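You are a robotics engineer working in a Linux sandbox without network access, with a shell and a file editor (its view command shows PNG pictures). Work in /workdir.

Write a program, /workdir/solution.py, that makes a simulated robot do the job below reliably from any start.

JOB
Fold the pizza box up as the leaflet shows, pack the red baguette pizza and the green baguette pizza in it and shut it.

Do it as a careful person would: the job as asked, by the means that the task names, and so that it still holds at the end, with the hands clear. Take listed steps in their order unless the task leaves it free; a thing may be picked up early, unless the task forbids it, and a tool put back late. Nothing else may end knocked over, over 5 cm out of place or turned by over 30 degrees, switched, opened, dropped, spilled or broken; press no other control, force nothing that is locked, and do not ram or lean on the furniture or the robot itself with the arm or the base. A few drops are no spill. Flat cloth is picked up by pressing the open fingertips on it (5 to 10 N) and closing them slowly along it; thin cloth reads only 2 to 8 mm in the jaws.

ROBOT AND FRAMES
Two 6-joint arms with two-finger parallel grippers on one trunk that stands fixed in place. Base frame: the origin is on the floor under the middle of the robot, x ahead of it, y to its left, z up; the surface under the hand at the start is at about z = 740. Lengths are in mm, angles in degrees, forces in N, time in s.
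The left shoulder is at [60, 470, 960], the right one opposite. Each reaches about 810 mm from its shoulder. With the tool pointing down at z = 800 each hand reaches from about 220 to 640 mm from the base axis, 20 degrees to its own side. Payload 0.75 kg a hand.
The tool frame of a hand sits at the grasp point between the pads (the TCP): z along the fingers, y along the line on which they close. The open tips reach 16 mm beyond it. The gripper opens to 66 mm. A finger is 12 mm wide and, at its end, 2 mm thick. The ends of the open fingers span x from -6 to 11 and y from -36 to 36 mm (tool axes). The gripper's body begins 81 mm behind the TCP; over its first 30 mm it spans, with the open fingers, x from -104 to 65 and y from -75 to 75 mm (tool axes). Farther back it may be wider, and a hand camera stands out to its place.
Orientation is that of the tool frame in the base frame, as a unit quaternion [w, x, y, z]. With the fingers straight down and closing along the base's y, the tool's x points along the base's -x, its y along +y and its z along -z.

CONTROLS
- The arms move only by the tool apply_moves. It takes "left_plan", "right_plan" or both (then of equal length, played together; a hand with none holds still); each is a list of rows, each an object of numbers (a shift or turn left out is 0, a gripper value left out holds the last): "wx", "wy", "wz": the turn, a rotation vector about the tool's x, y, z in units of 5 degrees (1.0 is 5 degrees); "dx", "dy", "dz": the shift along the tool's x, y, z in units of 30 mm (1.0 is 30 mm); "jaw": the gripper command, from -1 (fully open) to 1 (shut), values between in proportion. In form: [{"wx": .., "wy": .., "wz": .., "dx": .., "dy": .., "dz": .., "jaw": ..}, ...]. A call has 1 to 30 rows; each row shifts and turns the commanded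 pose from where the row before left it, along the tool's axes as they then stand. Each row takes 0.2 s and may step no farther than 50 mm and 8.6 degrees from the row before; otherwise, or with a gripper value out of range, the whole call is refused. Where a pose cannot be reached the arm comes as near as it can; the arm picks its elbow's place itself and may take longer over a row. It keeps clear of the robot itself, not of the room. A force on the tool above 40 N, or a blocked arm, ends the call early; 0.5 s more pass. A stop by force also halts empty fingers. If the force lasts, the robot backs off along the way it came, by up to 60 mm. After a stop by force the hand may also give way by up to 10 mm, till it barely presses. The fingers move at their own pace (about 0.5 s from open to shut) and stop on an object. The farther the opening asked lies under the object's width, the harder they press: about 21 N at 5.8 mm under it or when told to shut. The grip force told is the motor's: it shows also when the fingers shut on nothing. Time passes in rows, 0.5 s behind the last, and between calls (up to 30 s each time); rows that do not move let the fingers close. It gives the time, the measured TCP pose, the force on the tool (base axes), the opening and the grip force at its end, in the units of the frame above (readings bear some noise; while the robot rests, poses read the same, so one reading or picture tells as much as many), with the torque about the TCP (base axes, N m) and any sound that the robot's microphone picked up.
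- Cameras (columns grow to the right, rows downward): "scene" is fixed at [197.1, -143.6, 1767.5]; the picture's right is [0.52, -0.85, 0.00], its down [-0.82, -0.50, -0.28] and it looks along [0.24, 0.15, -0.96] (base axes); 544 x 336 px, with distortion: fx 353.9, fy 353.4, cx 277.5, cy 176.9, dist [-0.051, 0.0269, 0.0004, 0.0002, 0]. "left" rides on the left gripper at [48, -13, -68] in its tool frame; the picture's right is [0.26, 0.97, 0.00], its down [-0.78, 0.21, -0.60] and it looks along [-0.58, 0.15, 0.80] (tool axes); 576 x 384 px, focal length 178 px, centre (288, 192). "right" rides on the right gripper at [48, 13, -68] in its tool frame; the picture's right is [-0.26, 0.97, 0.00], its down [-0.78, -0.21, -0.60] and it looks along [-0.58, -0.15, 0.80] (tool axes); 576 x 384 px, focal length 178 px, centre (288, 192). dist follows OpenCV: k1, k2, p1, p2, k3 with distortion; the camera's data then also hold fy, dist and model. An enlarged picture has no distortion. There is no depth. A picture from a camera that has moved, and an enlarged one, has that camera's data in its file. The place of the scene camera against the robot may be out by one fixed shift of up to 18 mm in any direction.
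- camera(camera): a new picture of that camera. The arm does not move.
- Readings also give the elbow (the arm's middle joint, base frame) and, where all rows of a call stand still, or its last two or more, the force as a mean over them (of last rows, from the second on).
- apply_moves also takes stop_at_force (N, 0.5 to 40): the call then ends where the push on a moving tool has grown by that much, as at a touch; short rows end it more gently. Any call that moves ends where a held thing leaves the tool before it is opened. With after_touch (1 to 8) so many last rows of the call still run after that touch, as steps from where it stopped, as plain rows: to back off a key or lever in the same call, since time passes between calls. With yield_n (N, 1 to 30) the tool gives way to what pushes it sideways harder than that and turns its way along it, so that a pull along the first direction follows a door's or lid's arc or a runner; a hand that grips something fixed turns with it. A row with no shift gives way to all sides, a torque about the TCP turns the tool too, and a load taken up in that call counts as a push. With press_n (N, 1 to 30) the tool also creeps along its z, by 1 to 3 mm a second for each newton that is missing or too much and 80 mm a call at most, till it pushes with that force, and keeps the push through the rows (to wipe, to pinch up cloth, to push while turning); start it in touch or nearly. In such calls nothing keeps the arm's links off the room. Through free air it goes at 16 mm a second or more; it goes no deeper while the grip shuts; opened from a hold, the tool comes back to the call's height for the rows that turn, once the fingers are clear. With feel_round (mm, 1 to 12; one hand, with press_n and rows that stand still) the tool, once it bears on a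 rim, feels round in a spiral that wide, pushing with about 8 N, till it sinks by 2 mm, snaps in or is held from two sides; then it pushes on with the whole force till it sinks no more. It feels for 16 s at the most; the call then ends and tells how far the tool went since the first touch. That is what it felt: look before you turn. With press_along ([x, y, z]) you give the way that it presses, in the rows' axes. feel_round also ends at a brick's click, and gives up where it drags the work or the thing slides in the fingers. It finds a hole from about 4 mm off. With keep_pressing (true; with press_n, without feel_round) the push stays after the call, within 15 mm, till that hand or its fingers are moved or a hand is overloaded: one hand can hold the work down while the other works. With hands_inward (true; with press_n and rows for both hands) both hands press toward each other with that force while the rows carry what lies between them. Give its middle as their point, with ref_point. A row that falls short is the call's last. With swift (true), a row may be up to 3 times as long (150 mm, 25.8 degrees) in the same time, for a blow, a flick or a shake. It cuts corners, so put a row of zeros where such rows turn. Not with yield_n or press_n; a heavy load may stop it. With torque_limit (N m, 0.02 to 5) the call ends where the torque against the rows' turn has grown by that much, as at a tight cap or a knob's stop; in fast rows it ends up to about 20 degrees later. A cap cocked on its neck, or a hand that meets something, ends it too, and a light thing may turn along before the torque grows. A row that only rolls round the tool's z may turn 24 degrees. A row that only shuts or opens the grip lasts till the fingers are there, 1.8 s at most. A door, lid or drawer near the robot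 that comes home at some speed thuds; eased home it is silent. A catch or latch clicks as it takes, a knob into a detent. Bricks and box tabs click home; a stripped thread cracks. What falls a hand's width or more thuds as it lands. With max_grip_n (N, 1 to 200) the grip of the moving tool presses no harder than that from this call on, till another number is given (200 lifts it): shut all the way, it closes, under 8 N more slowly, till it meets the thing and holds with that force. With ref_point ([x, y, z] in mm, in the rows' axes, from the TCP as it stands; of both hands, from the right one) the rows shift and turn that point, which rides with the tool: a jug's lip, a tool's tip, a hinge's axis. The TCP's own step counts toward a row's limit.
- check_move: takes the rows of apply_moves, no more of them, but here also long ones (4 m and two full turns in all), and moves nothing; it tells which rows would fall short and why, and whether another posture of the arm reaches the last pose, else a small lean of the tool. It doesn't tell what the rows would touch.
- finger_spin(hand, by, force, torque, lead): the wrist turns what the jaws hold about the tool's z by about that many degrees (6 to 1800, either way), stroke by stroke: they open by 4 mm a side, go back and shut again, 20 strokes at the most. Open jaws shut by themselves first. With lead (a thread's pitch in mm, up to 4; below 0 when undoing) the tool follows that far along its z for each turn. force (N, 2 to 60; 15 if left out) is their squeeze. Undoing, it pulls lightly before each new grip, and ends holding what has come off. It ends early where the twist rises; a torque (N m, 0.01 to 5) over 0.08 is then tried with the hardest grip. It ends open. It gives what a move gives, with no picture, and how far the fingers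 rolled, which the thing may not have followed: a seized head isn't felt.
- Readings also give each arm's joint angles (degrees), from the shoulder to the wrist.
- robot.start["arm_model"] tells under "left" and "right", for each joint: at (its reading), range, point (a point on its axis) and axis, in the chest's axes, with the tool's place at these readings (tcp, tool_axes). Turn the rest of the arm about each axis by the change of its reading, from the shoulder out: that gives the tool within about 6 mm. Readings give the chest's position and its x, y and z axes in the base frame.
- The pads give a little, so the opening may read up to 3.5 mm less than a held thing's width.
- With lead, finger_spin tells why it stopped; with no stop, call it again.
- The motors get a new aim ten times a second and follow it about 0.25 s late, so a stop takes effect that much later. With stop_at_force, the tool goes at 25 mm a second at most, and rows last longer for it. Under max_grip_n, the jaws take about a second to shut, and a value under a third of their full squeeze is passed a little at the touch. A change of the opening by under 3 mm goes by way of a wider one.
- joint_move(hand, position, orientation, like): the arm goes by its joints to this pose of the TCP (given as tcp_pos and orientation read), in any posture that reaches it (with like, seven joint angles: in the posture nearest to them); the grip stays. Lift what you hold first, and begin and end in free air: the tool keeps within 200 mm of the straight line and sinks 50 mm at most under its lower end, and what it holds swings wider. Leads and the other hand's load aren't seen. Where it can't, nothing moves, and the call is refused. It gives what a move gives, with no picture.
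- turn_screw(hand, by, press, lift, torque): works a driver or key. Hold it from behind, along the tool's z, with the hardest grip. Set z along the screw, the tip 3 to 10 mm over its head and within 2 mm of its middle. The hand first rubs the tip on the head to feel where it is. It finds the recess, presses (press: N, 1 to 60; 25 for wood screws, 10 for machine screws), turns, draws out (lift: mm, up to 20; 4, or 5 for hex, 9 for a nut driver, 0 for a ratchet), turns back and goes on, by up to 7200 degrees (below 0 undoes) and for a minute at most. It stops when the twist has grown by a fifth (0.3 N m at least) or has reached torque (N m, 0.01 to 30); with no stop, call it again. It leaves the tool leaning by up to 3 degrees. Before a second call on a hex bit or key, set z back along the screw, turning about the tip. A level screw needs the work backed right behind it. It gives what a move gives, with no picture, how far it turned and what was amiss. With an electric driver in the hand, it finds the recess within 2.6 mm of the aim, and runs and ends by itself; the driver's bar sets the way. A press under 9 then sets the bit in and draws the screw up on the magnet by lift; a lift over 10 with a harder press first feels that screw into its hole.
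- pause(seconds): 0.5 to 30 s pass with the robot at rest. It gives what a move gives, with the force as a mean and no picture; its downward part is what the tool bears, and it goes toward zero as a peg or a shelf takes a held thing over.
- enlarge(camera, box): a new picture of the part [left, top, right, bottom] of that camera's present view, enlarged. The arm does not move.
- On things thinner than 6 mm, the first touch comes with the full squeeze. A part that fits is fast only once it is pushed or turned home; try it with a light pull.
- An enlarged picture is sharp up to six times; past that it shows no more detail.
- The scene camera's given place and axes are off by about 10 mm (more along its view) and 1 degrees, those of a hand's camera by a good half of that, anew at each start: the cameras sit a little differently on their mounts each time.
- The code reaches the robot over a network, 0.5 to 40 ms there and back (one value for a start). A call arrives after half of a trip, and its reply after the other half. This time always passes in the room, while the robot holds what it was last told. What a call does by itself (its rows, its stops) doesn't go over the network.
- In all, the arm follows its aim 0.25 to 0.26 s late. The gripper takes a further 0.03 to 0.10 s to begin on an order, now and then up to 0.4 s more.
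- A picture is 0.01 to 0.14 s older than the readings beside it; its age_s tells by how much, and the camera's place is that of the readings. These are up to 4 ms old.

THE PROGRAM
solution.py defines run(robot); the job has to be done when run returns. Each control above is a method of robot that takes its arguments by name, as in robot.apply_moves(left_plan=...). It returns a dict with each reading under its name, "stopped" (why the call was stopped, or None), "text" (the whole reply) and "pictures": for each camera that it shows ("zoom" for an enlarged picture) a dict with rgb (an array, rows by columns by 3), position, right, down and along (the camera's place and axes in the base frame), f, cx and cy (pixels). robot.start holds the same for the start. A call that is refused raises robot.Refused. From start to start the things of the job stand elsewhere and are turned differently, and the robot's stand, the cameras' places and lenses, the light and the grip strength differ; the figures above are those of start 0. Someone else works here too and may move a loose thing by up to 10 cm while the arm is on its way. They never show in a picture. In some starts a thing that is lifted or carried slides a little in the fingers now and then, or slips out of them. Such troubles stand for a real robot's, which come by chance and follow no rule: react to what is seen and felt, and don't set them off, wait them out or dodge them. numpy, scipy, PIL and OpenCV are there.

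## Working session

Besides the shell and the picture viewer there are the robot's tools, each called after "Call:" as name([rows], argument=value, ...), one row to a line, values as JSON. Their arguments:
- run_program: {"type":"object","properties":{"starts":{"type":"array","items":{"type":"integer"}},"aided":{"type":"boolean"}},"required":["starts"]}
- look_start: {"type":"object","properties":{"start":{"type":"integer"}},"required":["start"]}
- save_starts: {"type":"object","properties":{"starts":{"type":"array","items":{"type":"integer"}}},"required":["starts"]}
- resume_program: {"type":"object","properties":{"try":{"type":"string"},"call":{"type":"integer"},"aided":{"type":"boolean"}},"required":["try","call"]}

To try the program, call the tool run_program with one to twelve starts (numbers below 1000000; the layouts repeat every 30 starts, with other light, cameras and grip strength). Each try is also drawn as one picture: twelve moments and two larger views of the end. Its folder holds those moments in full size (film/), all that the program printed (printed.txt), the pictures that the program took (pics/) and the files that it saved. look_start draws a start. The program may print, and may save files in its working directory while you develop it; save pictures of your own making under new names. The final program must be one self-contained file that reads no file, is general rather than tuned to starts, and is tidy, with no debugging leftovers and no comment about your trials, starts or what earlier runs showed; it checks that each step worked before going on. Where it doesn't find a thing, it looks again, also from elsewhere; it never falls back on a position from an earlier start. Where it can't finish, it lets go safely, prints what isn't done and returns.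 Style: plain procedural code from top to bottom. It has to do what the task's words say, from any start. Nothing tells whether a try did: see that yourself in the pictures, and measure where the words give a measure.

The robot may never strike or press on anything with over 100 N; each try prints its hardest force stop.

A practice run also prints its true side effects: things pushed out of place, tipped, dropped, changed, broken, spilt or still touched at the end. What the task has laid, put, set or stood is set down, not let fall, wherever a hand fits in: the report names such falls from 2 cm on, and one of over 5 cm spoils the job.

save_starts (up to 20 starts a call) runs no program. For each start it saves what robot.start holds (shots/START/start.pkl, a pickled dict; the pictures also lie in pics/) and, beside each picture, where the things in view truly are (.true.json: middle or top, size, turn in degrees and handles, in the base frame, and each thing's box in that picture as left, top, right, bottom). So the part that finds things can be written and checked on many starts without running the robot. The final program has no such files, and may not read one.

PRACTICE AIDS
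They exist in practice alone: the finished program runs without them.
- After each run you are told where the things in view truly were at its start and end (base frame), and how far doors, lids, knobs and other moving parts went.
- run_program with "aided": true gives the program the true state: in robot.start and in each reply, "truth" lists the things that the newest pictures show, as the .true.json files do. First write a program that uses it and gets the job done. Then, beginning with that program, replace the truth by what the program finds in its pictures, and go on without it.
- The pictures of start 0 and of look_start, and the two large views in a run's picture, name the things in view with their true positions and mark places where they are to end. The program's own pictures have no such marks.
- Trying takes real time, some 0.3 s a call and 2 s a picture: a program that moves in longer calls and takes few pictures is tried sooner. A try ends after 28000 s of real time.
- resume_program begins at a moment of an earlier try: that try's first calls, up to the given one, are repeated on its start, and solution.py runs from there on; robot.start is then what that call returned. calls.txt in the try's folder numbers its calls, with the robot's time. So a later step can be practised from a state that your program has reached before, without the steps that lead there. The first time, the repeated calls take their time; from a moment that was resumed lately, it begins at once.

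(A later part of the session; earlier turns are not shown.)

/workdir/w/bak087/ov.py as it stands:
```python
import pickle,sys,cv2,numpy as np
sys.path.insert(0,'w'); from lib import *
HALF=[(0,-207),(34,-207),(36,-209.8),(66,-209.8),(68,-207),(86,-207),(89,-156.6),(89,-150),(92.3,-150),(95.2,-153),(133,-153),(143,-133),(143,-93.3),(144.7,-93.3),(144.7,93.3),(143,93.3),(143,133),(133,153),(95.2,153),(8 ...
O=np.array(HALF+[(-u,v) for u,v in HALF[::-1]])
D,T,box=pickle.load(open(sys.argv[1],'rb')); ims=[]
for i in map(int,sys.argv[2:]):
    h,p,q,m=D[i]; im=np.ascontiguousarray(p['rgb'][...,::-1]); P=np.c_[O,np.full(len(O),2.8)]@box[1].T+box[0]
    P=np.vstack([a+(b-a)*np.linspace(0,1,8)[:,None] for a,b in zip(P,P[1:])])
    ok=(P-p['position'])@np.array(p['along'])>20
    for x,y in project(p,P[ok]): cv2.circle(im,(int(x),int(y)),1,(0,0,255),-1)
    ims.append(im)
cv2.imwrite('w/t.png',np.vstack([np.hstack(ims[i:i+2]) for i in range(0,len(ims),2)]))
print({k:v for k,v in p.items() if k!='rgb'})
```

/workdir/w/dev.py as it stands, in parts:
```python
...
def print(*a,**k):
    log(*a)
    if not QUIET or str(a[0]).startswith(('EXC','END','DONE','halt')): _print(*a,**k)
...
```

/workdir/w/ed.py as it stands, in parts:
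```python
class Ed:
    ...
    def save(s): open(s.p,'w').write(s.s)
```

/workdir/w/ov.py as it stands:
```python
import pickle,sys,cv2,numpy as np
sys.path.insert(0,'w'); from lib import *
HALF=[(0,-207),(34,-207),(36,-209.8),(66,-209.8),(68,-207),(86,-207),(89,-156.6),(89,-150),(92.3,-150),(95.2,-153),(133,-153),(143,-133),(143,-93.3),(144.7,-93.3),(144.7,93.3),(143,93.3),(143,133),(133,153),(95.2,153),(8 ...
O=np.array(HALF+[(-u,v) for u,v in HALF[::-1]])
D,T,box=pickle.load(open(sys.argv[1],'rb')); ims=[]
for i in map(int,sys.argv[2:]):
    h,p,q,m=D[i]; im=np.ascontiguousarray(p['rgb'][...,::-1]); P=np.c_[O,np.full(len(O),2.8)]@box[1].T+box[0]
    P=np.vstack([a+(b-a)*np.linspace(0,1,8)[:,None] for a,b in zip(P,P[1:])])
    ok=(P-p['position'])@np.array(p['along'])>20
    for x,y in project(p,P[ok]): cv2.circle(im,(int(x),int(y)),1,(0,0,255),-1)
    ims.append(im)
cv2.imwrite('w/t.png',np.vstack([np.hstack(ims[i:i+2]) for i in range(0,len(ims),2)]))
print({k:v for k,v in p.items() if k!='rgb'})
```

```bash
cd /workdir/w; sed -n 1,530p sight.py
```

```text
# ---------------------------------------------------------------- pictures

def develop(camera, raw):
    """A picture with its colour maps, its camera's place as well as it is known, and the balls that block its view."""
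    smooth = cv2.GaussianBlur(raw['rgb'].astype(np.float32), (0, 0), 0.7) + 4
    palest = np.median(smooth[smooth[..., 2] >= np.percentile(smooth[..., 2], 96)], 0)
    u, _, vt = np.linalg.svd(np.array([raw['right'], raw['down'], raw['along']], float).T)
    eye = vec(*raw['position']), u @ vt
    if camera in HANDS:
        mount = ARM[camera].setdefault('mount', ride(inverse(read_pose(camera)), eye))
        q = motor_joints(camera)
        body = balls(camera, q + ARM[camera]['offset'], S['reply'][camera + '_opening'])[:FINGERS]
        pic = dict(raw, hand=camera, joints=q, eye=ride(true_pose(camera), mount), body=body)
    else:
        palest = S.setdefault('palest', palest)
        pic = dict(raw, eye=S.get('view', eye), body=np.concatenate([whole_arm(h, ARM[h]['q']) for h in HANDS]))
    red, green, blue = np.moveaxis(np.float32(smooth / palest), 2, 0)
    return dict(pic, white=blue - 2 * np.maximum(red - blue, 0), hue=np.log(green / np.sqrt(red * blue)), warmth=np.log(red / blue),
                light=np.log(green))


def picture(camera):
    reply = S['robot'].camera(camera=camera)
    seen(reply)
    return develop(camera, reply['pictures'][camera])


def close_up(points, margin):
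    """An enlarged picture of the part of the scene that holds the points."""
    whole = develop('scene', S['robot'].start['pictures']['scene'])
    uv, depth = project(whole, whole['eye'], points)
    margin, size = margin * whole['f'] / depth.min(), vec(*whole['rgb'].shape[1::-1])
    box = np.r_[np.clip(uv.min(0) - margin, 0, size - 40), np.clip(uv.max(0) + margin, 40, size)]
    reply = S['robot'].enlarge(camera='scene', box=[int(x) for x in box])
    seen(reply)
    return develop('scene', reply['pictures']['zoom'])


def seen(reply):
    pass


def project(pic, eye, points):
    """Pixels of the points and their depths."""
    q = (points - eye[0]) @ eye[1]
    depth = np.maximum(q[:, 2], 1e-3)
    x, y = q[:, 0] / depth, q[:, 1] / depth
    if pic.get('dist') is not None:
        k1, k2, p1, p2, k3 = pic['dist']
        r2 = np.minimum(x * x + y * y, 1.5)
        g = 1 + k1 * r2 + k2 * r2 ** 2 + k3 * r2 ** 3
        x, y = x * g + 2 * p1 * x * y + p2 * (r2 + 2 * x * x), y * g + p1 * (r2 + 2 * y * y) + 2 * p2 * x * y
    return np.c_[pic['f'] * x + pic['cx'] - 0.5, pic.get('fy', pic['f']) * y + pic['cy'] - 0.5], q[:, 2]


def hidden(eye, points, body):
    """Which points lie behind the balls."""
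    rays, centres = points - eye, body[:, :3] - eye
    rays /= np.linalg.norm(rays, axis=1)[:, None]
    along = np.maximum(rays @ centres.T, 0)
    return ((centres ** 2).sum(1) - along ** 2 < (body[:, 3] + 0.012 * along) ** 2).any(1)


def level_grid(middle, half, step):
    """A square of points on a level plane: rows along x, columns along y."""
    x, y = np.mgrid[-half:half + 1, -half:half + 1] * step
    return middle + np.stack([x, y, 0 * x], 2)


def sample(pic, image, grid):
    """What an image of the picture shows at the grid's points. Not a number where they are out of sight."""
    points = grid.reshape(-1, 3)
    uv, depth = project(pic, pic['eye'], points)
    uv[(depth < 20) | hidden(pic['eye'][0], points, pic['body'])] = -99
    uv = np.clip(uv, -99, 9999).reshape(*grid.shape[:2], 2).astype(np.float32)
    return cv2.remap(image, uv[..., 0], uv[..., 1], cv2.INTER_LINEAR, borderValue=np.nan)


def search(top, grid, template, turns):
    """How well a template fits a view from above at best, and at which x, y and turn."""
    half, found = len(template) // 2, []
    for yaw in turns:
        turned = cv2.warpAffine(np.float32(template), cv2.getRotationMatrix2D((half, half), float(yaw), 1), template.shape)
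        match = cv2.matchTemplate(np.float32(np.nan_to_num(top)), turned, cv2.TM_CCORR)
        i, j = np.unravel_index(match.argmax(), match.shape)
        found.append((match[i, j], *grid[i + half, j + half, :2], yaw))
    return max(found)[0], vec(*max(found)[1:])


# ---------------------------------------------------------------- seeing the box

def make_slab(name):
    """A panel's bounding planes, how squarely each must be seen to look pale, and points and directions on its edges."""
    outline, planes, edges = np.array(PANELS[name][3], float), [(0, 0, 1, CARD, 0), (0, 0, -1, 0, 0.17)], []
    creases = [PANELS[n][1:3] for n in PANELS if name in (n, PANELS[n][0]) and n != 'base']
    hull = cv2.convexHull(np.float32(outline))[:, 0].astype(float)
    for a, b in zip(hull, np.roll(hull, -1, 0)):
        normal = unit(vec(b[1] - a[1], a[0] - b[0]))
        cut = all(abs(((a + b) / 2 - point) @ out) > 1 for point, out in creases)
        planes.append((*normal, 0, normal @ a, 2 * cut))
    for a, b in zip(outline, np.roll(outline, -1, 0)):
        n = int(np.linalg.norm(b - a) / 7 + 0.5)
        edges += [(*(a + (b - a) * (k + 0.5) / n), z, *unit(b - a), 0) for k in range(n) for z in (0, CARD)]
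    return np.array(planes, float), np.array(edges)


SLABS = {name: make_slab(name) for name in PANELS}
FRONT = ('front wall', 'wall top', 'inner wall')
BACK = ('back wall', 'lid', 'flap')
SIDES = ('far side', 'near side')
FRONT_EARS = ('far front ear', 'near front ear')
EARS = ('far back ear', 'near back ear') + FRONT_EARS
WINGS = ('far wing', 'near wing')
HINGES = [(name,) for name in PANELS if name != 'base'] + [FRONT, BACK]


def all_poses(box, fold):
    poses = {'base': box}
    for name, (parent, point, out, _) in list(PANELS.items())[1:]:
        R, point = turn(vec(out[1], -out[0], 0) * fold[name]), vec(*point, CARD / 2)
        poses[name] = ride(poses[parent], (point - R @ point, R))
    return poses


def cast(eye, rays, poses):
    """Which rays first meet a pale face of the card, and which meet the card at all."""
    nearest, found = np.full(len(rays), np.inf), np.zeros(len(rays), bool)
    rays = rays / np.linalg.norm(rays, axis=1)[:, None]
    for name, (planes, _) in SLABS.items():
        normals = planes[:, :3] @ poses[name][1].T
        slope = normals @ rays.T + 1e-9
        t = (planes[:, 3] - normals @ (eye - poses[name][0]))[:, None] / slope
        entries = np.where(slope < 0, t, 0)
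        entry = entries.max(0)
        hit = np.flatnonzero((entry < np.where(slope > 0, t, np.inf).min(0)) & (entry < nearest))
        face = entries[:, hit].argmax(0)
        nearest[hit], found[hit] = entry[hit], -slope[face, hit] > planes[face, 4]
    return found, nearest < np.inf


def borders(pic, box, fold):
    """Where the picture should step from pale card to something else: panels, flat points, pixels, directions."""
    poses, eye = all_poses(box, fold), pic['eye']
    panel = np.concatenate([np.full(len(SLABS[n][1]), k) for k, n in enumerate(PANELS)])
    flat = np.concatenate([SLABS[n][1][:, :3] for n in PANELS])
    points = np.concatenate([carried(poses[n], SLABS[n][1][:, :3]) for n in PANELS])
    ways = np.concatenate([SLABS[n][1][:, 3:] @ poses[n][1].T for n in PANELS])
    rays = points - eye[0]
    aside = np.cross(rays, ways)
    length = np.linalg.norm(aside, axis=1) / np.linalg.norm(rays, axis=1)
    aside /= (length[:, None] + 1e-9) * pic['f']
    before, behind = cast(eye[0], np.r_[rays - 0.1 * aside, rays + 0.1 * aside], poses)[0].reshape(2, -1)
    aside[behind] *= -1
    blends_in = (panel == list(PANELS).index('inner wall')) & (fold['front wall'] > 75)    # with the base that it stands on
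    k = np.flatnonzero((before != behind) & (length > 0.35) & ~blends_in)
    before, behind = cast(eye[0], np.r_[rays[k] - 1.2 * aside[k], rays[k] + 1.2 * aside[k]], poses)[0].reshape(2, -1)
    k = k[before & ~behind & ~hidden(eye[0], points[k], pic['body'])]
    uv, depth = project(pic, eye, points[k])
    across = project(pic, eye, points[k] + aside[k])[0] - uv
    inside = (depth > 25) & (uv > 4).all(1) & (uv < vec(*pic['white'].shape[::-1]) - 5).all(1)
    return panel[k][inside], flat[k][inside], uv[inside], across[inside] / np.linalg.norm(across[inside], axis=1)[:, None]


def steps_at(pic, uv, across, radius):
    """How far off the nearest fall in whiteness lies from each pixel, and how clear it is (0 to 1)."""
    s = np.arange(-radius - 1.5, radius + 1.51, 0.5)
    grid = np.float32(uv[:, None] + s[None, :, None] * across[:, None])
    if not len(uv):
        return np.zeros(0), np.zeros(0)
    white = cv2.remap(pic['white'], grid[..., 0], grid[..., 1], cv2.INTER_LINEAR, borderMode=cv2.BORDER_REPLICATE)
    fall, s, k = white[:, :-4] - white[:, 4:], s[2:-2], np.arange(len(uv))
    peak = (fall[:, 1:-1] >= fall[:, :-2]) & (fall[:, 1:-1] > fall[:, 2:])
    i = (np.minimum(fall[:, 1:-1], 0.25) * peak * (1 - 0.5 * np.abs(s[1:-1]) / radius)).argmax(1) + 1
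    a, b, c = fall[k, i - 1], fall[k, i], fall[k, i + 1]
    off = s[i] + np.clip(0.25 * (a - c) / np.minimum(a - 2 * b + c, -1e-6), -0.5, 0.5)
    return off, np.clip(b / 0.12 - 0.4, 0, 1) * peak[k, i - 1]


def support(pic, box, fold, within=1.2):
    """For each expected border point, its panel and how well the picture bears it out (0 to 1)."""
    panel, _, uv, across = borders(pic, box, fold)
    off, clear = steps_at(pic, uv, across, 2 * within)
    return panel, clear * np.exp(-(off / within) ** 2)


def merit(pic, box, fold, within=1.2):
    return (support(pic, box, fold, within)[1] - 0.3).sum()


def fit_box(pic, box, fold, doubt, radii):
    """Draws the box's place and folds to the borders in the picture. Doubt tells how far each fold may be out."""
    free = [name for name in doubt if doubt[name] > 0]
    first, spread = np.r_[numbers_of(box), [fold[n] for n in free]], vec(30, 30, 8, *[doubt[n] for n in free])
    state = lambda x: (box_pose(x[:3]), {**fold, **dict(zip(free, x[3:]))})
    x = first
    for radius in radii:
        panel, flat, uv, across = borders(pic, *state(x))
        off, clear = steps_at(pic, uv, across, radius)

        def errors(x):
            p, R = (np.array(part)[panel] for part in zip(*all_poses(*state(x)).values()))
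            pixels = project(pic, pic['eye'], p + np.einsum('nij,nj->ni', R, flat))[0]
            return ((pixels - uv) * across).sum(1) - off

        slopes = np.array([errors(x + 0.01 * d) - errors(x) for d in np.eye(len(x))]).T / 0.01
        step = np.zeros(len(x))
        for scale in np.geomspace(radius, radius / 4, 4):
            weight = clear / (1 + ((slopes @ step - off) / scale) ** 2) / (2 * scale) ** 2
            step = np.linalg.solve(slopes.T * weight @ slopes + np.diag(spread ** -2), slopes.T @ (weight * off) - (x - first) / spread ** 2)
        x = x + step
    return state(x)


def box_dots(fold=None):
    return np.concatenate([carried(pose, DOTS[name]) for name, pose in all_poses(S['box'], fold or S['fold']).items()])


def shadow_of_box(pic, grid):
    """The cells of a grid that the box covers in the picture."""
    met = cast(pic['eye'][0], grid.reshape(-1, 3) - pic['eye'][0], all_poses(S['box'], S['fold']))[1]
    return np.uint8(met.reshape(grid.shape[:2]))


def grown(mask, cells):
    return cv2.dilate(np.uint8(mask), cv2.getStructuringElement(cv2.MORPH_ELLIPSE, (2 * cells + 1, 2 * cells + 1)))


def spot_box(pic, reach, most):
    """Roughly where the box's pale shape lies, within some reach and turn of where it was."""
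    half = int(np.linalg.norm(box_dots() - S['box'][0], axis=1).max() / 4) + 12
    inside = shadow_of_box(pic, level_grid(S['box'][0], half, 4)).astype(int)
    template = 0.3 * inside + (grown(1 - inside, 6) & inside) - (grown(inside, 6) - inside)
    grid = level_grid(S['box'][0], half + reach // 4, 4)
    top = np.clip((sample(pic, pic['white'], grid) - 0.45) / 0.15, -1, 1)
    return box_pose(search(top, grid, template, np.arange(-most, most + 1, 3))[1] + (0, 0, box_numbers()[2]))


def unlikeliness(fold, least):
    """Creases seldom open again by much, they don't bend the wrong way, and a double wall only stays so when upright."""
    opened = sum(25 * (fold[name] < least[name] - 25 and name not in EARS) + 100 * (fold[name] < (-60 if name in EARS else -3))
                 for name in least)
    return opened + 100 * (fold['wall top'] + fold['inner wall'] > 150 and fold['front wall'] < 75)


def follow_box(pic, beliefs, worked, trust):
    """The box's place and folds that explain the picture best. The first belief is trusted more than others."""
    hoped = beliefs[0][1]
    doubt = {name: 10 if name in worked else 3 if angle > 2 else 0.5 for name, angle in hoped.items()
             if name not in ('base', *S['fixed'])}
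    least = {name: min(fold[name] for _, fold in beliefs) for name in doubt}
    worth = lambda state, within=1.2: merit(pic, *state, within) - unlikeliness(state[1], least) - sum(
        (trust if name in worked else 20) * min(1, ((state[1][name] - hoped[name]) / 22) ** 2) for name in doubt)
    best = max((fit_box(pic, *belief, doubt, (6, 4, 2.5, 2)) for belief in beliefs), key=worth)
    for names in [names for names in HINGES if names[0] in doubt] if borne_out(pic, *best) > 0.22 else ():
        panel, borne = support(pic, *best, 2)
        borne = borne[np.isin(panel, [list(PANELS).index(n) for n in family(names[0])])]
        if (len(borne) > 5 and borne.mean() < 0.55) or (len(names) == 1 and names[0] in worked):
            spread = np.arange(40 * len(names) ** 2)[:, None] * vec(0.618034, 0.754878, 0.569840)[:len(names)] % 1
            guesses = [(best[0], {**best[1], **dict(zip(names, 165 * part - 45 if names[0] in EARS else 120 * part))}) for part in spread]
            guesses.sort(key=lambda state: -worth(state, 1 + len(names)))
            loose = {**doubt, **dict.fromkeys(names, 10)}
            best = max([best] + [fit_box(pic, *guess, loose, (6, 4, 2)) for guess in guesses[:3 * len(names)]], key=worth)
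    return best


def borne_out(pic, box, fold):
    borne = support(pic, box, fold, 1.5)[1]
    return borne.sum() / max(len(borne), 40)


# ---------------------------------------------------------------- seeing the pizzas and the rest of the table

SAUCE = 15          # heights over a pizza's underside
TOPPING = 17
BOARD = 12
PIZZAS = ('red', 'green')


def spot_pizza(pic, name, middle, reach, step, turns):
    """How well the pizza's oval of sauce is seen (about 0.5 at best), and its frame if it lies at the middle's height."""
    half = int(84 / step)
    x, y, _ = np.moveaxis(level_grid(np.zeros(3), half, step), 2, 0)
    oval = lambda more, x=x, y=y: np.abs(x / (16 + more)) ** 3 + np.abs(y / (63 + more)) ** 3 < 1
    template = np.mean([oval(more) * 2 for more in (-1, 1, 3, 5, 7)], 0) - oval(19)
    grid = level_grid(middle + UP * SAUCE, half + int(reach / step), step)
    hue, warmth, light = (sample(pic, pic[key], grid) for key in ('hue', 'warmth', 'light'))
    hue -= np.nanmedian(np.r_[hue.ravel(), 0])
    sauce = np.clip((-hue - 0.1) / 0.1 if name == 'red' else (hue - 0.3 * np.maximum(warmth - 0.15, 0) - 0.04) / 0.07, 0, 1)
    too_thick = 1 - grown(np.nan_to_num(sauce) < 0.3, int(24 / step))
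    sauce[grown(too_thick, int(27 / step)) > 0] = 0
    for _ in range(5):
        match, place = search(sauce, grid, template, turns)
        pizza = vec(*place[:2], middle[2]), rot_z(place[2])
        across, along, _ = np.moveaxis((grid - pizza[0]) @ pizza[1], 2, 0)
        near, spine = oval(10, across, along), (np.abs(across) < 6) & (np.abs(along) < 50)
        topping = (sauce < 0.7) & (warmth > 0.15) & (light > np.median(np.r_[light[near & (sauce > 0.7)], 0]) + 0.06)
        quarters = [np.nan_to_num(sauce[(np.abs(across) < 14) & (np.abs(along - k) < 15)]).mean() for k in (-45, -15, 15, 45)]
        unseen, whole = np.isnan(sauce[near]).mean(), topping[spine].mean() > 0.2 and min(quarters) > 0.25 * max(quarters)
        if unseen < 0.4 if reach < 50 else unseen < 0.15 and whole:
            return match / oval(0).sum(), pizza
        sauce[near] *= 0
    return 0, pizza


def survey(pic):
    """Notes the table's near edge, the outlines of low things, balls for the tall things behind, and the pizzas."""
    grid = level_grid(vec(480, 130, TABLE), 100, 6)[45:155]
    white, hue, warmth, light = (sample(pic, pic[key], grid) for key in ('white', 'hue', 'warmth', 'light'))
    x = grid[..., 0]
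    known = np.isfinite(hue) & (grown(shadow_of_box(pic, grid), 2) == 0)
    wood = known & (warmth > 0.15) & (white < 0.5)
    bare = known & (np.abs(hue - np.median(hue[wood])) < 0.07) & (np.abs(warmth - np.median(warmth[wood])) < 0.11)
    bare &= light > median_filter(np.where(bare, light, np.median(light[bare])), 19) - 0.3
    first = bare.argmax(0)
    S['edge'] = np.median(x[first, 0][(first > 0) & known[first - 1, np.arange(len(first))] & (x[first, 0] < 330)])
    filled = cv2.morphologyEx(np.uint8(known & ~bare & (x > S['edge'] + 15)), cv2.MORPH_OPEN, np.ones((3, 3))) > 0
    tall = cv2.morphologyEx(np.uint8(filled & (x > 500) & (warmth < 0.15)), cv2.MORPH_OPEN, np.ones((11, 11))) > 0
    new, old = grid[filled & (grown(~filled, 2) > 0)][:, :2], S['clutter']
    if max(S['fold'].values()) > 20:    # standing panels throw shadows, and hide what lies behind them
        away = lambda points, others: cKDTree(others[:, :2]).query(points)[0]
        new = np.r_[new[(away(new, box_dots()) > 35) | (away(new, old) < 10)],
                    old[(away(old, grid[known]) > 6) & (away(old, box_dots()) > 8)]]
    S['clutter'] = new
    feet = grid[tall.argmax(0), np.arange(len(first))][tall.any(0)][::4]
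    S['things'] = np.reshape([(x + 30 + 0.58 * z, y, TABLE + z, 30) for x, y, _ in feet for z in range(0, 270, 35)], (-1, 4))
    for name in set(PIZZAS) - set(S['packed']):
        match, pizza = spot_pizza(pic, name, vec(430, 0, TABLE + BOARD), 480, 3, range(0, 180, 9))
        if match > 0.2:
            S['pizzas'][name] = pizza


def rest_places(h):
    """Postures at the hand's own side, those first that hide least of the table's middle from the scene camera."""
    eye = develop('scene', S['robot'].start['pictures']['scene'])['eye'][0]
    points, found = level_grid(vec(420, 120, TABLE), 15, 30)[9:22].reshape(-1, 3), []
    for x, y, z in product((270, 330, 400), (400, 470, 540, 620), (1000, 1080)):
        q, margin = joints_for(h, (vec(x, -y * SIGN[h], z), axes(-UP, vec(0, 1, 0))), np.zeros(6))
        if margin > 10:
            found.append((hidden(eye, points, whole_arm(h, q)).sum() + y / 25 + z / 25, q))
    return [q for _, q in sorted(found, key=lambda entry: entry[0])]


def park_elsewhere():
    """Gives the scene camera another view past the arms."""
    for h in HANDS:
        ARM[h]['park'] = next(q for q in rest_places(h) if np.abs(q - ARM[h]['park']).max() > 20)
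    park()


def look(before, trust, touched=()):
    """Parks the hands and finds the box's place and folds anew. They may also still be as they were before."""
    boxes, folds, found = [S['box']], [S['fold'], before], []
    worked = [name for name in PANELS if abs(before[name] - S['fold'][name]) > 1 or name in touched]
    for reach, enough in ((0, 0.72), (160, 0.55), (260, 0.55), (260, 0.4)):
        if reach > 200:
            park_elsewhere()
        if enough < 0.5:
            worked = list(PANELS)
        park()
        if reach:
            S['box'] = spot_box(picture('scene'), reach, 60)
            boxes[1:] = [S['box']]
        pic = close_up(np.concatenate([box_dots(fold) for fold in folds]), 40)
        state = follow_box(pic, list(product(boxes + [spot_box(pic, 40, 9)], folds)), worked, trust)
        found.append((borne_out(pic, *state), state))
        share, state = max(found, key=lambda entry: entry[0])
        if share > enough:
            S['box'] = state[0]
            S['fold'].update({n: a for n, a in state[1].items()
                              if n in worked or abs(a - S['fold'][n]) > (7 if S['fold'][n] else 16)})
            S['share'] = share
            return
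    raise Trouble('the box is not to be seen')


def check_unmoved():
    """Makes sure that the box still lies where it was seen."""
    pic, fold = close_up(box_dots(), 60), S['fold']
    box = fit_box(pic, S['box'], fold, {}, (5, 3, 2))[0]
    if borne_out(pic, box, fold) < 0.6:
        box = max(box, fit_box(pic, spot_box(pic, 120, 30), fold, {}, (8, 5, 3, 2))[0], key=lambda box: merit(pic, box, fold))
    S['check'] = borne_out(pic, S['box'], fold), borne_out(pic, box, fold), numbers_of(box) - box_numbers()
    allowed = vec(5, 5, 3) * (3 if np.abs(S['doubted'] - box_numbers()).max() < 1.5 else 1)    # more if a full look bore the place out
    gain = [measure(pic, box, fold) - measure(pic, S['box'], fold) for measure in (merit, borne_out)]
    if (np.abs(numbers_of(box) - box_numbers()) > allowed).any() and gain[0] > 15 and gain[1] > 0.15:
        S['doubted'] = box_numbers()
        raise Trouble('the box has been moved')


def find_pizza(name):
    """Looks for a pizza with the scene camera, and failing that with a hand's camera from over the table."""
    for h, y in ((None, 0), ('right', -280), ('right', -60), ('left', 120), ('left', 340)):
        if h:
            with suppress(Trouble):
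                travel(h, joints_for(h, (vec(330, y, 1030), axes(-UP, vec(0, 1, 0))))[0], 66)
        pic = picture(h or 'scene')
        park()
        match, pizza = spot_pizza(pic, name, vec(430, 0, TABLE + BOARD), 480, 3, range(0, 180, 9))
        if match > 0.15:
            middle = vec(*pizza[0][:2], TABLE + (CARD if np.abs(in_box(pizza[0])).max() < 90 else BOARD))
            pic = pic if h else close_up(middle[None], 110)
            match, pizza = spot_pizza(pic, name, middle, 24, 1, numbers_of(pizza)[2] + np.arange(-12, 13))
        S['match'] = match
        if match > 0.25:
            S['pizzas'][name] = pizza
            return
    raise Trouble(f'the {name} pizza is not to be seen')


# ---------------------------------------------------------------- calibration

def misfit(pic, eye, match):
    points, pixels, across = match
    return ((project(pic, eye, points)[0] - pixels) * across).sum(1)


def match_blank(pic, box):
    """Fits the camera's pose to the flat blank. Gives that pose in the box frame and the borders that agree."""
    start, x = ride(inverse(box), pic['eye']), np.zeros(6)
    for radius in (20, 14, 9, 6, 4, 2.5, 2.5):
        _, flat, uv, across = borders(pic, ride(pic['eye'], inverse(nudged(start, x))), S['fold'])
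        off, clear = steps_at(pic, uv, across, radius)
        match = tuple(part[clear > 0.5] for part in (flat, uv + across * off[:, None], across))
        x = least_squares(lambda x: np.r_[misfit(pic, nudged(start, x), match) * 8 / radius, x[:3] / 10, x[3:] / 2],
                          x, loss='cauchy').x
    good = np.abs(misfit(pic, nudged(start, x), match)) < 1
    return nudged(start, x), tuple(part[good] for part in match)


def viewpoints(h, count):
    """Postures, as unlike each other as can be, from which the hand's camera sees much of the blank's edge."""
    rng, pic = np.random.default_rng(0), S['robot'].start['pictures'][h]
    edge, options = carried(S['box'], [(u, v, 0) for u, v in mirrored(HALF_OUTLINE)]), []
    for _ in range(4000):
        z = rot_z(rng.uniform(0, 360)) @ rot_y(rng.uniform(0, 50)) @ -UP
        pose = (vec(rng.uniform(260, 500), S['box'][0][1] + rng.uniform(-220, 220), rng.uniform(830, 950)),
                axes(z, rot_z(rng.uniform(0, 360))[:, 0]))
        corners, eye = carried(pose, list(product((-104, 65), (-75, 75), [-81]))), ride(pose, ARM[h]['mount'])
        if corners[:, 2].min() < 850 or corners[:, 0].max() > 570 or corners[:, 0].min() < 200 or eye[1][2, 2] > -0.65:
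            continue
        q, margin = joints_for(h, pose, np.zeros(6))
        uv, depth = project(pic, eye, edge)
        free = (depth > 50) & (np.abs(uv[:, 0] - 288) < 280) & (uv[:, 1] > 5)
        free &= (uv[:, 1] < 130) | ((np.abs(uv[:, 0] - 288) < 60) & (uv[:, 1] < 380))
        if margin > 10 and abs(q[3]) < 80 and q[4] > 20 and abs(q[5]) < 150 and free.mean() > 0.3:
            options.append(q)
    weight = vec(2, 1, 1, 1.5, 1.5, 0.6)
    chosen = options[:1]
    while len(chosen) < min(count, len(options)):
        chosen.append(max(options, key=lambda q: min(np.linalg.norm((q - c) * weight) for c in chosen)))
    return sorted(chosen, key=lambda q: q[5] * SIGN[h])


def adjust(pictures):
    """Joint offsets, shoulder places, camera mounts and the blank's pose that explain all the pictures."""
    first = box_numbers()
    spread = np.r_[30, 30, 10, np.tile([1.5] * 3 + [2.5] * 3 + [3] * 3 + [6] * 3 + [0.6] * 3, 2)]

    def parts(x, h):
        y = x[3 + 15 * HANDS.index(h):][:15]
        return y[:6], shoulder(h) + y[6:9], nudged(ARM[h]['mount'], y[9:])

    def errors(x, pic):
        offset, root, mount = parts(x, pic['hand'])
        eye = ride(chain(root, pic['joints'] + offset), mount)
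        return misfit(pic, ride(inverse(box_pose(first + x[:3])), eye), pic['match'])

    x = np.zeros(len(spread))
    for softness in (4, 0.7):
        x = least_squares(lambda x: np.concatenate([errors(x, p) / softness for p in pictures] + [3 * x / spread]),
                          x, loss='soft_l1', x_scale=spread, max_nfev=15).x
    return {h: parts(x, h) for h in HANDS}, box_pose(first + x[:3]), [np.median(np.abs(errors(x, p))) for p in pictures]


def view_of_blank():
    """Finds the flat blank with the scene camera. Gives the camera's pose in the box frame."""
    for reach in (220, 300, 300):
        S['box'] = spot_box(picture('scene'), reach, 60)
        pic = close_up(box_dots(), 30)
        eye, match = match_blank(pic, S['box'])
        S['box'] = fit_box(pic, S['box'], S['fold'], {}, (8, 5, 3))[0]
        if len(match[0]) >= 150:
            return eye
        park_elsewhere()
    raise Trouble('the blank is not to be seen')


def calibrate():
    """Shows the flat blank to both hands' cameras from many postures, and learns the arms' and the cameras' errors."""
    for h in HANDS:
        develop(h, S['robot'].start['pictures'][h])
        ARM[h]['park'] = rest_places(h)[0]
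    go(**{h: swing(h, *[ARM[h]['park']] * 6, opening=0) for h in HANDS})
    for h in HANDS:     # newtons of grip for each millimetre that the jaws are told to close further
        ARM[h]['firmness'] = np.clip(S['reply'][h + '_finger_force'] / 7.6, 1.5, 4)
    view_of_blank()
    survey(picture('scene'))
    for _ in range(3):
        pictures, before = [], box_numbers()
        for h in HANDS:
            for q in viewpoints(h, 9):
                travel(h, q, 66)
                pic = picture(h)
                pic['match'] = match_blank(pic, spot_box(pic, 70, 9))[1]
                pictures += [pic] if len(pic['match'][0]) > 60 else []
            park(h)
        eye = view_of_blank()
        if np.abs(box_numbers() - before).max() > 2 or min(sum(p['hand'] == h for p in pictures) for h in HANDS) < 4:
            continue
        arms, box, errors = adjust(pictures)
        S['calibration'] = len(pictures), np.median(errors), max(errors), numbers_of(box)
        if np.median(errors) < 0.7:
            S['box'], S['view'] = box, ride(box, eye)
            for h in HANDS:
                ARM[h]['offset'], ARM[h]['root'], ARM[h]['mount'] = arms[h]
                ARM[h]['q'] = ARM[h]['park'] = ARM[h]['q'] + ARM[h]['offset']
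            survey(picture('scene'))
            return
    raise Trouble('the arms cannot be calibrated')
```

```bash
cd /workdir; sed -n '439,$p' runs/095_start75/log.txt | cut -c1-230; echo ------; tail -22 runs/095_start81/log.txt | cut -c1-250; ls runs/095_start81/pics | tail -12; ls runs/095_start75/pics | tail -16
```

```text
BEGIN 838 lid
  r clamps -1,-95,18 e 1,1,3 f -1,-4,3 o 8,33 
  l  -1,187,201 e 1,4,-1 f 0,1,-2 o 0,25 lid=10
  l  -1,81,221 e 1,2,-1 f -4,0,-1 o 0,26 B=84 lid=14
  l  1,39,172 e 0,1,-1 f 1,0,3 o 0,25 B=90 lid=25
  l  0,32,145 e 0,0,0 f 1,0,3 o 0,26 lid=35
  l  -1,24,124 e 1,1,0 f 1,1,3 o 0,26 lid=46
  l  -2,22,106 e 1,0,2 f 0,0,3 o 0,26 lid=55
  l  1,20,92 e -1,-2,1 f 0,0,3 o 0,26 lid=64
  l  1,19,90 e -1,-1,2 f 1,0,3 o 0,26 
  r  -6,-109,86 e 1,0,0 f -2,-4,0 o 0,24 
  l  1,20,92 e -1,-2,-1 f 0,5,10 o 0,25 flap=86
  r  -5,-94,79 e -1,3,4 f -3,-8,-3 o 0,24 
  l  2,19,92 e -2,-2,-2 f -1,3,8 o 0,26 flap=115
  r  -5,-73,83 e 0,-1,-1 f -1,-5,-1 o 0,24 
  l  1,16,84 e -1,0,0 f 1,2,5 o 0,26 lid=70 flap=117
  r  -8,-75,71 e 2,-2,6 f 2,2,-3 o 0,23 
shut lid: INJECTED
check (np.float64(0.7221904023759466), np.float64(0.7898973508891608), array([1. , 1.5, 0.3]))
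TRUE [384, 105, 741] -11.0 ns=90? fs=89? nfe=90? ffe=90? nbe=91 fbe=91? F=90? T=90? I=90? B=46 lid=38 nw=90 fw=91 flap=66
c838 lid l6 384,106,-11 q72 B=45 lid=40
BEGIN 879 lid
  r clamps -1,-94,18 e 1,1,4 f 1,2,7 o 8,33 
  l  -2,57,210 e 2,4,-1 f -3,1,0 o 0,23 lid=46
  l  0,-4,181 e 0,-3,-4 f -9,8,7 o 0,23 B=76 lid=56
  l  2,-4,180 e -1,16,-26 f -6,3,29 o 0,24 
shut lid: the left hand is caught
check (np.float64(0.638619053907062), np.float64(0.6434763577609812), array([ 0.5, -0.1,  0.2]))
TRUE [383, 88, 741] -11.0 ns=90? fs=90? nfe=90? ffe=90? nbe=94 fbe=94? F=90? T=89? I=90? B=47 lid=38 nw=91 fw=91 flap=53
c879 lid l6 385,99,-11 q70 B=64 lid=22 flap=52 !B:47/64 lid:38/22 pose [ 1.7 11.6  0.3]
BEGIN 904 lid
   STOP 909 row 2 (right hand): 40 N at 49 N (the reading
shut lid: the arm stopped: stopped in row 2 (right hand): the force on the tool passed its limit at 49 N (the readings are from after the stop); the commanded pose is now the measured one
check (np.float64(0.5721572415442197), np.float64(0.5774968530243709), array([ 0.4, -0.1,  0.2]))
TRUE [389, 103, 741] -11.0 ns=90? fs=90? nfe=90? ffe=90? nbe=94 fbe=93? F=90? T=89? I=90? B=45 lid=37 nw=91 fw=91 flap=53
c904 lid l6 390,115,-11 q68  !B:45/64 lid:37/22 pose [ 1.4 12.4  0.2]
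BEGIN 920 lid
shut lid: the box has been moved
check (np.float64(0.24016349043726737), np.float64(0.5236336921480667), array([1.7, 8.3, 0.1]))
TRUE [389, 103, 741] -11.0 ns=90? fs=90? nfe=90? ffe=90? nbe=94 fbe=93? F=90? T=89? I=90? B=45 lid=37 nw=91 fw=91 flap=53
c920 lid l6 390,115,-11 q69  !B:45/64 lid:37/22 pose [ 1.4 12.5  0.2]
BEGIN 931 lid
   STOP 936 row 2 (right hand): 40 N at 41 N (the reading
shut lid: the arm stopped: stopped in row 2 (right hand): the force on the tool passed its limit at 41 N (the readings are from after the stop); the commanded pose is now the measured one
check (np.float64(0.19827222778814627), np.float64(0.4924777117748116), array([2.1, 8.3, 0.3]))
TRUE [396, 117, 741] -11.0 ns=90? fs=90? nfe=90? ffe=90? nbe=94 fbe=93? F=90? T=91? I=88? B=44 lid=36 nw=91 fw=91 flap=53
c931 lid l6 397,130,-10 q69  !B:44/64 lid:36/22 pose [ 0.9 13.5  0.5]
EXC Trouble('the lid does not stay shut') [('shut_box', 2119), ('until', 600)]
[396, 117, 741] -11.0 ns=90? fs=90? nfe=90? ffe=90? nbe=94 fbe=93? F=90? T=91? I=88? B=44 lid=36 nw=91 fw=91 flap=53
{'joint_move': [51, 53.687373638153076], 'apply_moves': [723, 1658.3370447158813], 'camera': [48, 100.25186777114868], 'enlarge': [100, 106.18928599357605], 'pause': [26, 189.81537795066833]}
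END 2456s cpu 208 sim 1804.8 calls 948
------
  l  -1,300,133 e 1,0,1 f 0,0,-3 o 2,30 lid=13 flap=66
  l  0,197,225 e 0,0,0 f -2,2,-3 o 2,30 nbe=87 lid=11 flap=52
  l  0,195,226 e 0,2,-1 f -2,2,-2 o 2,30 
  l held 0,195,226 e 0,2,-1 f -2,1,-2 o 2,30 B=56
check (np.float64(0.5687834195038485), np.float64(0.5754211539894314), array([ 0.2, -0.4,  0.1]))
TRUE [418, 86, 741] 1.0 ns=90 fs=90? nfe=90? ffe=90? nbe=86 fbe=99 F=90? T=91? I=88? B=20 nw=88 fw=91 flap=62
c760 lid l11 413,86,1 q64 B=20
BEGIN 786 lid
  r holds -1,-15,5 e 1,0,1 f -2,0,22 o 0,26 lid=-1?
  l  0,244,167 e 0,-1,-1 f 0,0,-2 o 0,26 lid=6
  l  -1,132,218 e 1,2,0 f -3,2,0 o 0,26 B=74 lid=10
  l  -1,40,203 e 1,1,1 f -3,2,1 o 0,26 B=90 lid=21
  l  0,39,202 e 0,2,2 f -3,3,0 o 0,26 
  l held 0,38,203 e 0,2,1 f -2,1,0 o 0,26 
  l  -1,331,103 e 1,-2,0 f -2,-1,0 o 0,26 B=39 lid=8
check (np.float64(0.5896374035538534), np.float64(0.5909909018822177), array([0., 0., 0.]))
TRUE [418, 86, 741] 1.0 ns=90 fs=90? nfe=90? ffe=90? nbe=86 fbe=99 F=90? T=91? I=88? B=39 lid=8 nw=88 fw=91 flap=61
c786 lid l10 414,86,1 q58 B=39 lid=8
EXC Trouble('the green pizza is not to be seen') [('pack_pizzas', 2113), ('until', 596), ('all_packed', 2240), ('all_packed', 2104), ('find_pizza', 1039)]
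[418, 86, 741] 1.0 ns=90 fs=90? nfe=90? ffe=90? nbe=86 fbe=99 F=90? T=91? I=88? B=39 lid=8 nw=88 fw=91 flap=61
{'joint_move': [28, 33.645498752593994], 'apply_moves': [622, 1431.9666395187378], 'camera': [56, 119.93181133270264], 'enlarge': [99, 98.20099902153015], 'pause': [26, 186.5641553401947]}
END 2308s cpu 255 sim 1625.2 calls 831
866_right.json
866_right.png
869_right.json
869_right.png
872_left.json
872_left.png
875_left.json
875_left.png
877_scene.json
877_scene.png
878_zoom.json
878_zoom.png
977_zoom.json
977_zoom.png
978_scene.json
978_scene.png
980_zoom.json
980_zoom.png
986_zoom.json
986_zoom.png
987_scene.json
987_scene.png
988_zoom.json
988_zoom.png
989_scene.json
989_scene.png
991_zoom.json
991_zoom.png
```

```bash
cd /workdir; ls runs/095_start81/pics | grep png | tail -14; python3 - <<'E'
from PIL import Image
import glob
fs=sorted(glob.glob('runs/095_start81/pics/*.png'))[-12:]
W=Image.new('RGB',(4*480,3*320))
for i,f in enumerate(fs):
    W.paste(Image.open(f).convert('RGB').resize((480,320)),(i%4*480,i//4*320))
W.save('/tmp/m81.png'); print(fs)
E
cat w/ck.py; cat /tmp/ov.py
```

```text
855_zoom.png
856_scene.png
857_zoom.png
860_scene.png
861_zoom.png
862_scene.png
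863_zoom.png
864_scene.png
866_right.png
869_right.png
872_left.png
875_left.png
877_scene.png
878_zoom.png
['runs/095_start81/pics/857_zoom.png', 'runs/095_start81/pics/860_scene.png', 'runs/095_start81/pics/861_zoom.png', 'runs/095_start81/pics/862_scene.png', 'runs/095_start81/pics/863_zoom.png', 'runs/095_start81/pics/864_scene.png', 'runs/095_start81/pics/866_right.png', 'runs/095_start81/pics/869_right.png', 'runs/095_start81/pics/872_left.png', 'runs/095_start81/pics/875_left.png', 'runs/095_start81/pics/877_scene.png', 'runs/095_start81/pics/878_zoom.png']
# exec(open('/workdir/w/ck.py').read()); load('086_start0',782): offline state of a checkpoint
import os,time
os.makedirs('/tmp/ckd',exist_ok=True); os.chdir('/tmp/ckd')
exec(''.join(open(f'/workdir/w/{f}.py').read() for f in 'core model sight steps job dev'.split())); QUIET=False
class Dummy:
    class Refused(Exception): pass
def load(run,n):
    global CK
    CK=open(f'/workdir/runs/{run}/ck_{n}.txt').read(); S.clear(); ARM.clear(); restore(Dummy())
exec(open('/workdir/w/ck.py').read())
import json,glob,sys
from PIL import Image
def rawpic(p):
    j=json.load(open(p+'.json')); j['rgb']=np.array(Image.open(p+'.png').convert('RGB')); 
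    if 'f' not in j: print(j.keys())
    return j
def overlay(pic,box,fold,out,sc=2):
    im=cv2.resize(pic['rgb'],None,fx=sc,fy=sc,interpolation=cv2.INTER_CUBIC)
    panel,_,uv,ac=borders(pic,box,fold); b=support(pic,box,fold,1.5)[1]
    for (u,v),w in zip(uv,b): cv2.circle(im,(int((u+.5)*sc),int((v+.5)*sc)),1,(0,255,0) if w>.4 else (255,0,0),-1)
    Image.fromarray(im).save(out); print({list(PANELS)[k]:(int((panel==k).sum()),round(b[panel==k].mean(),2)) for k in set(panel)})
```

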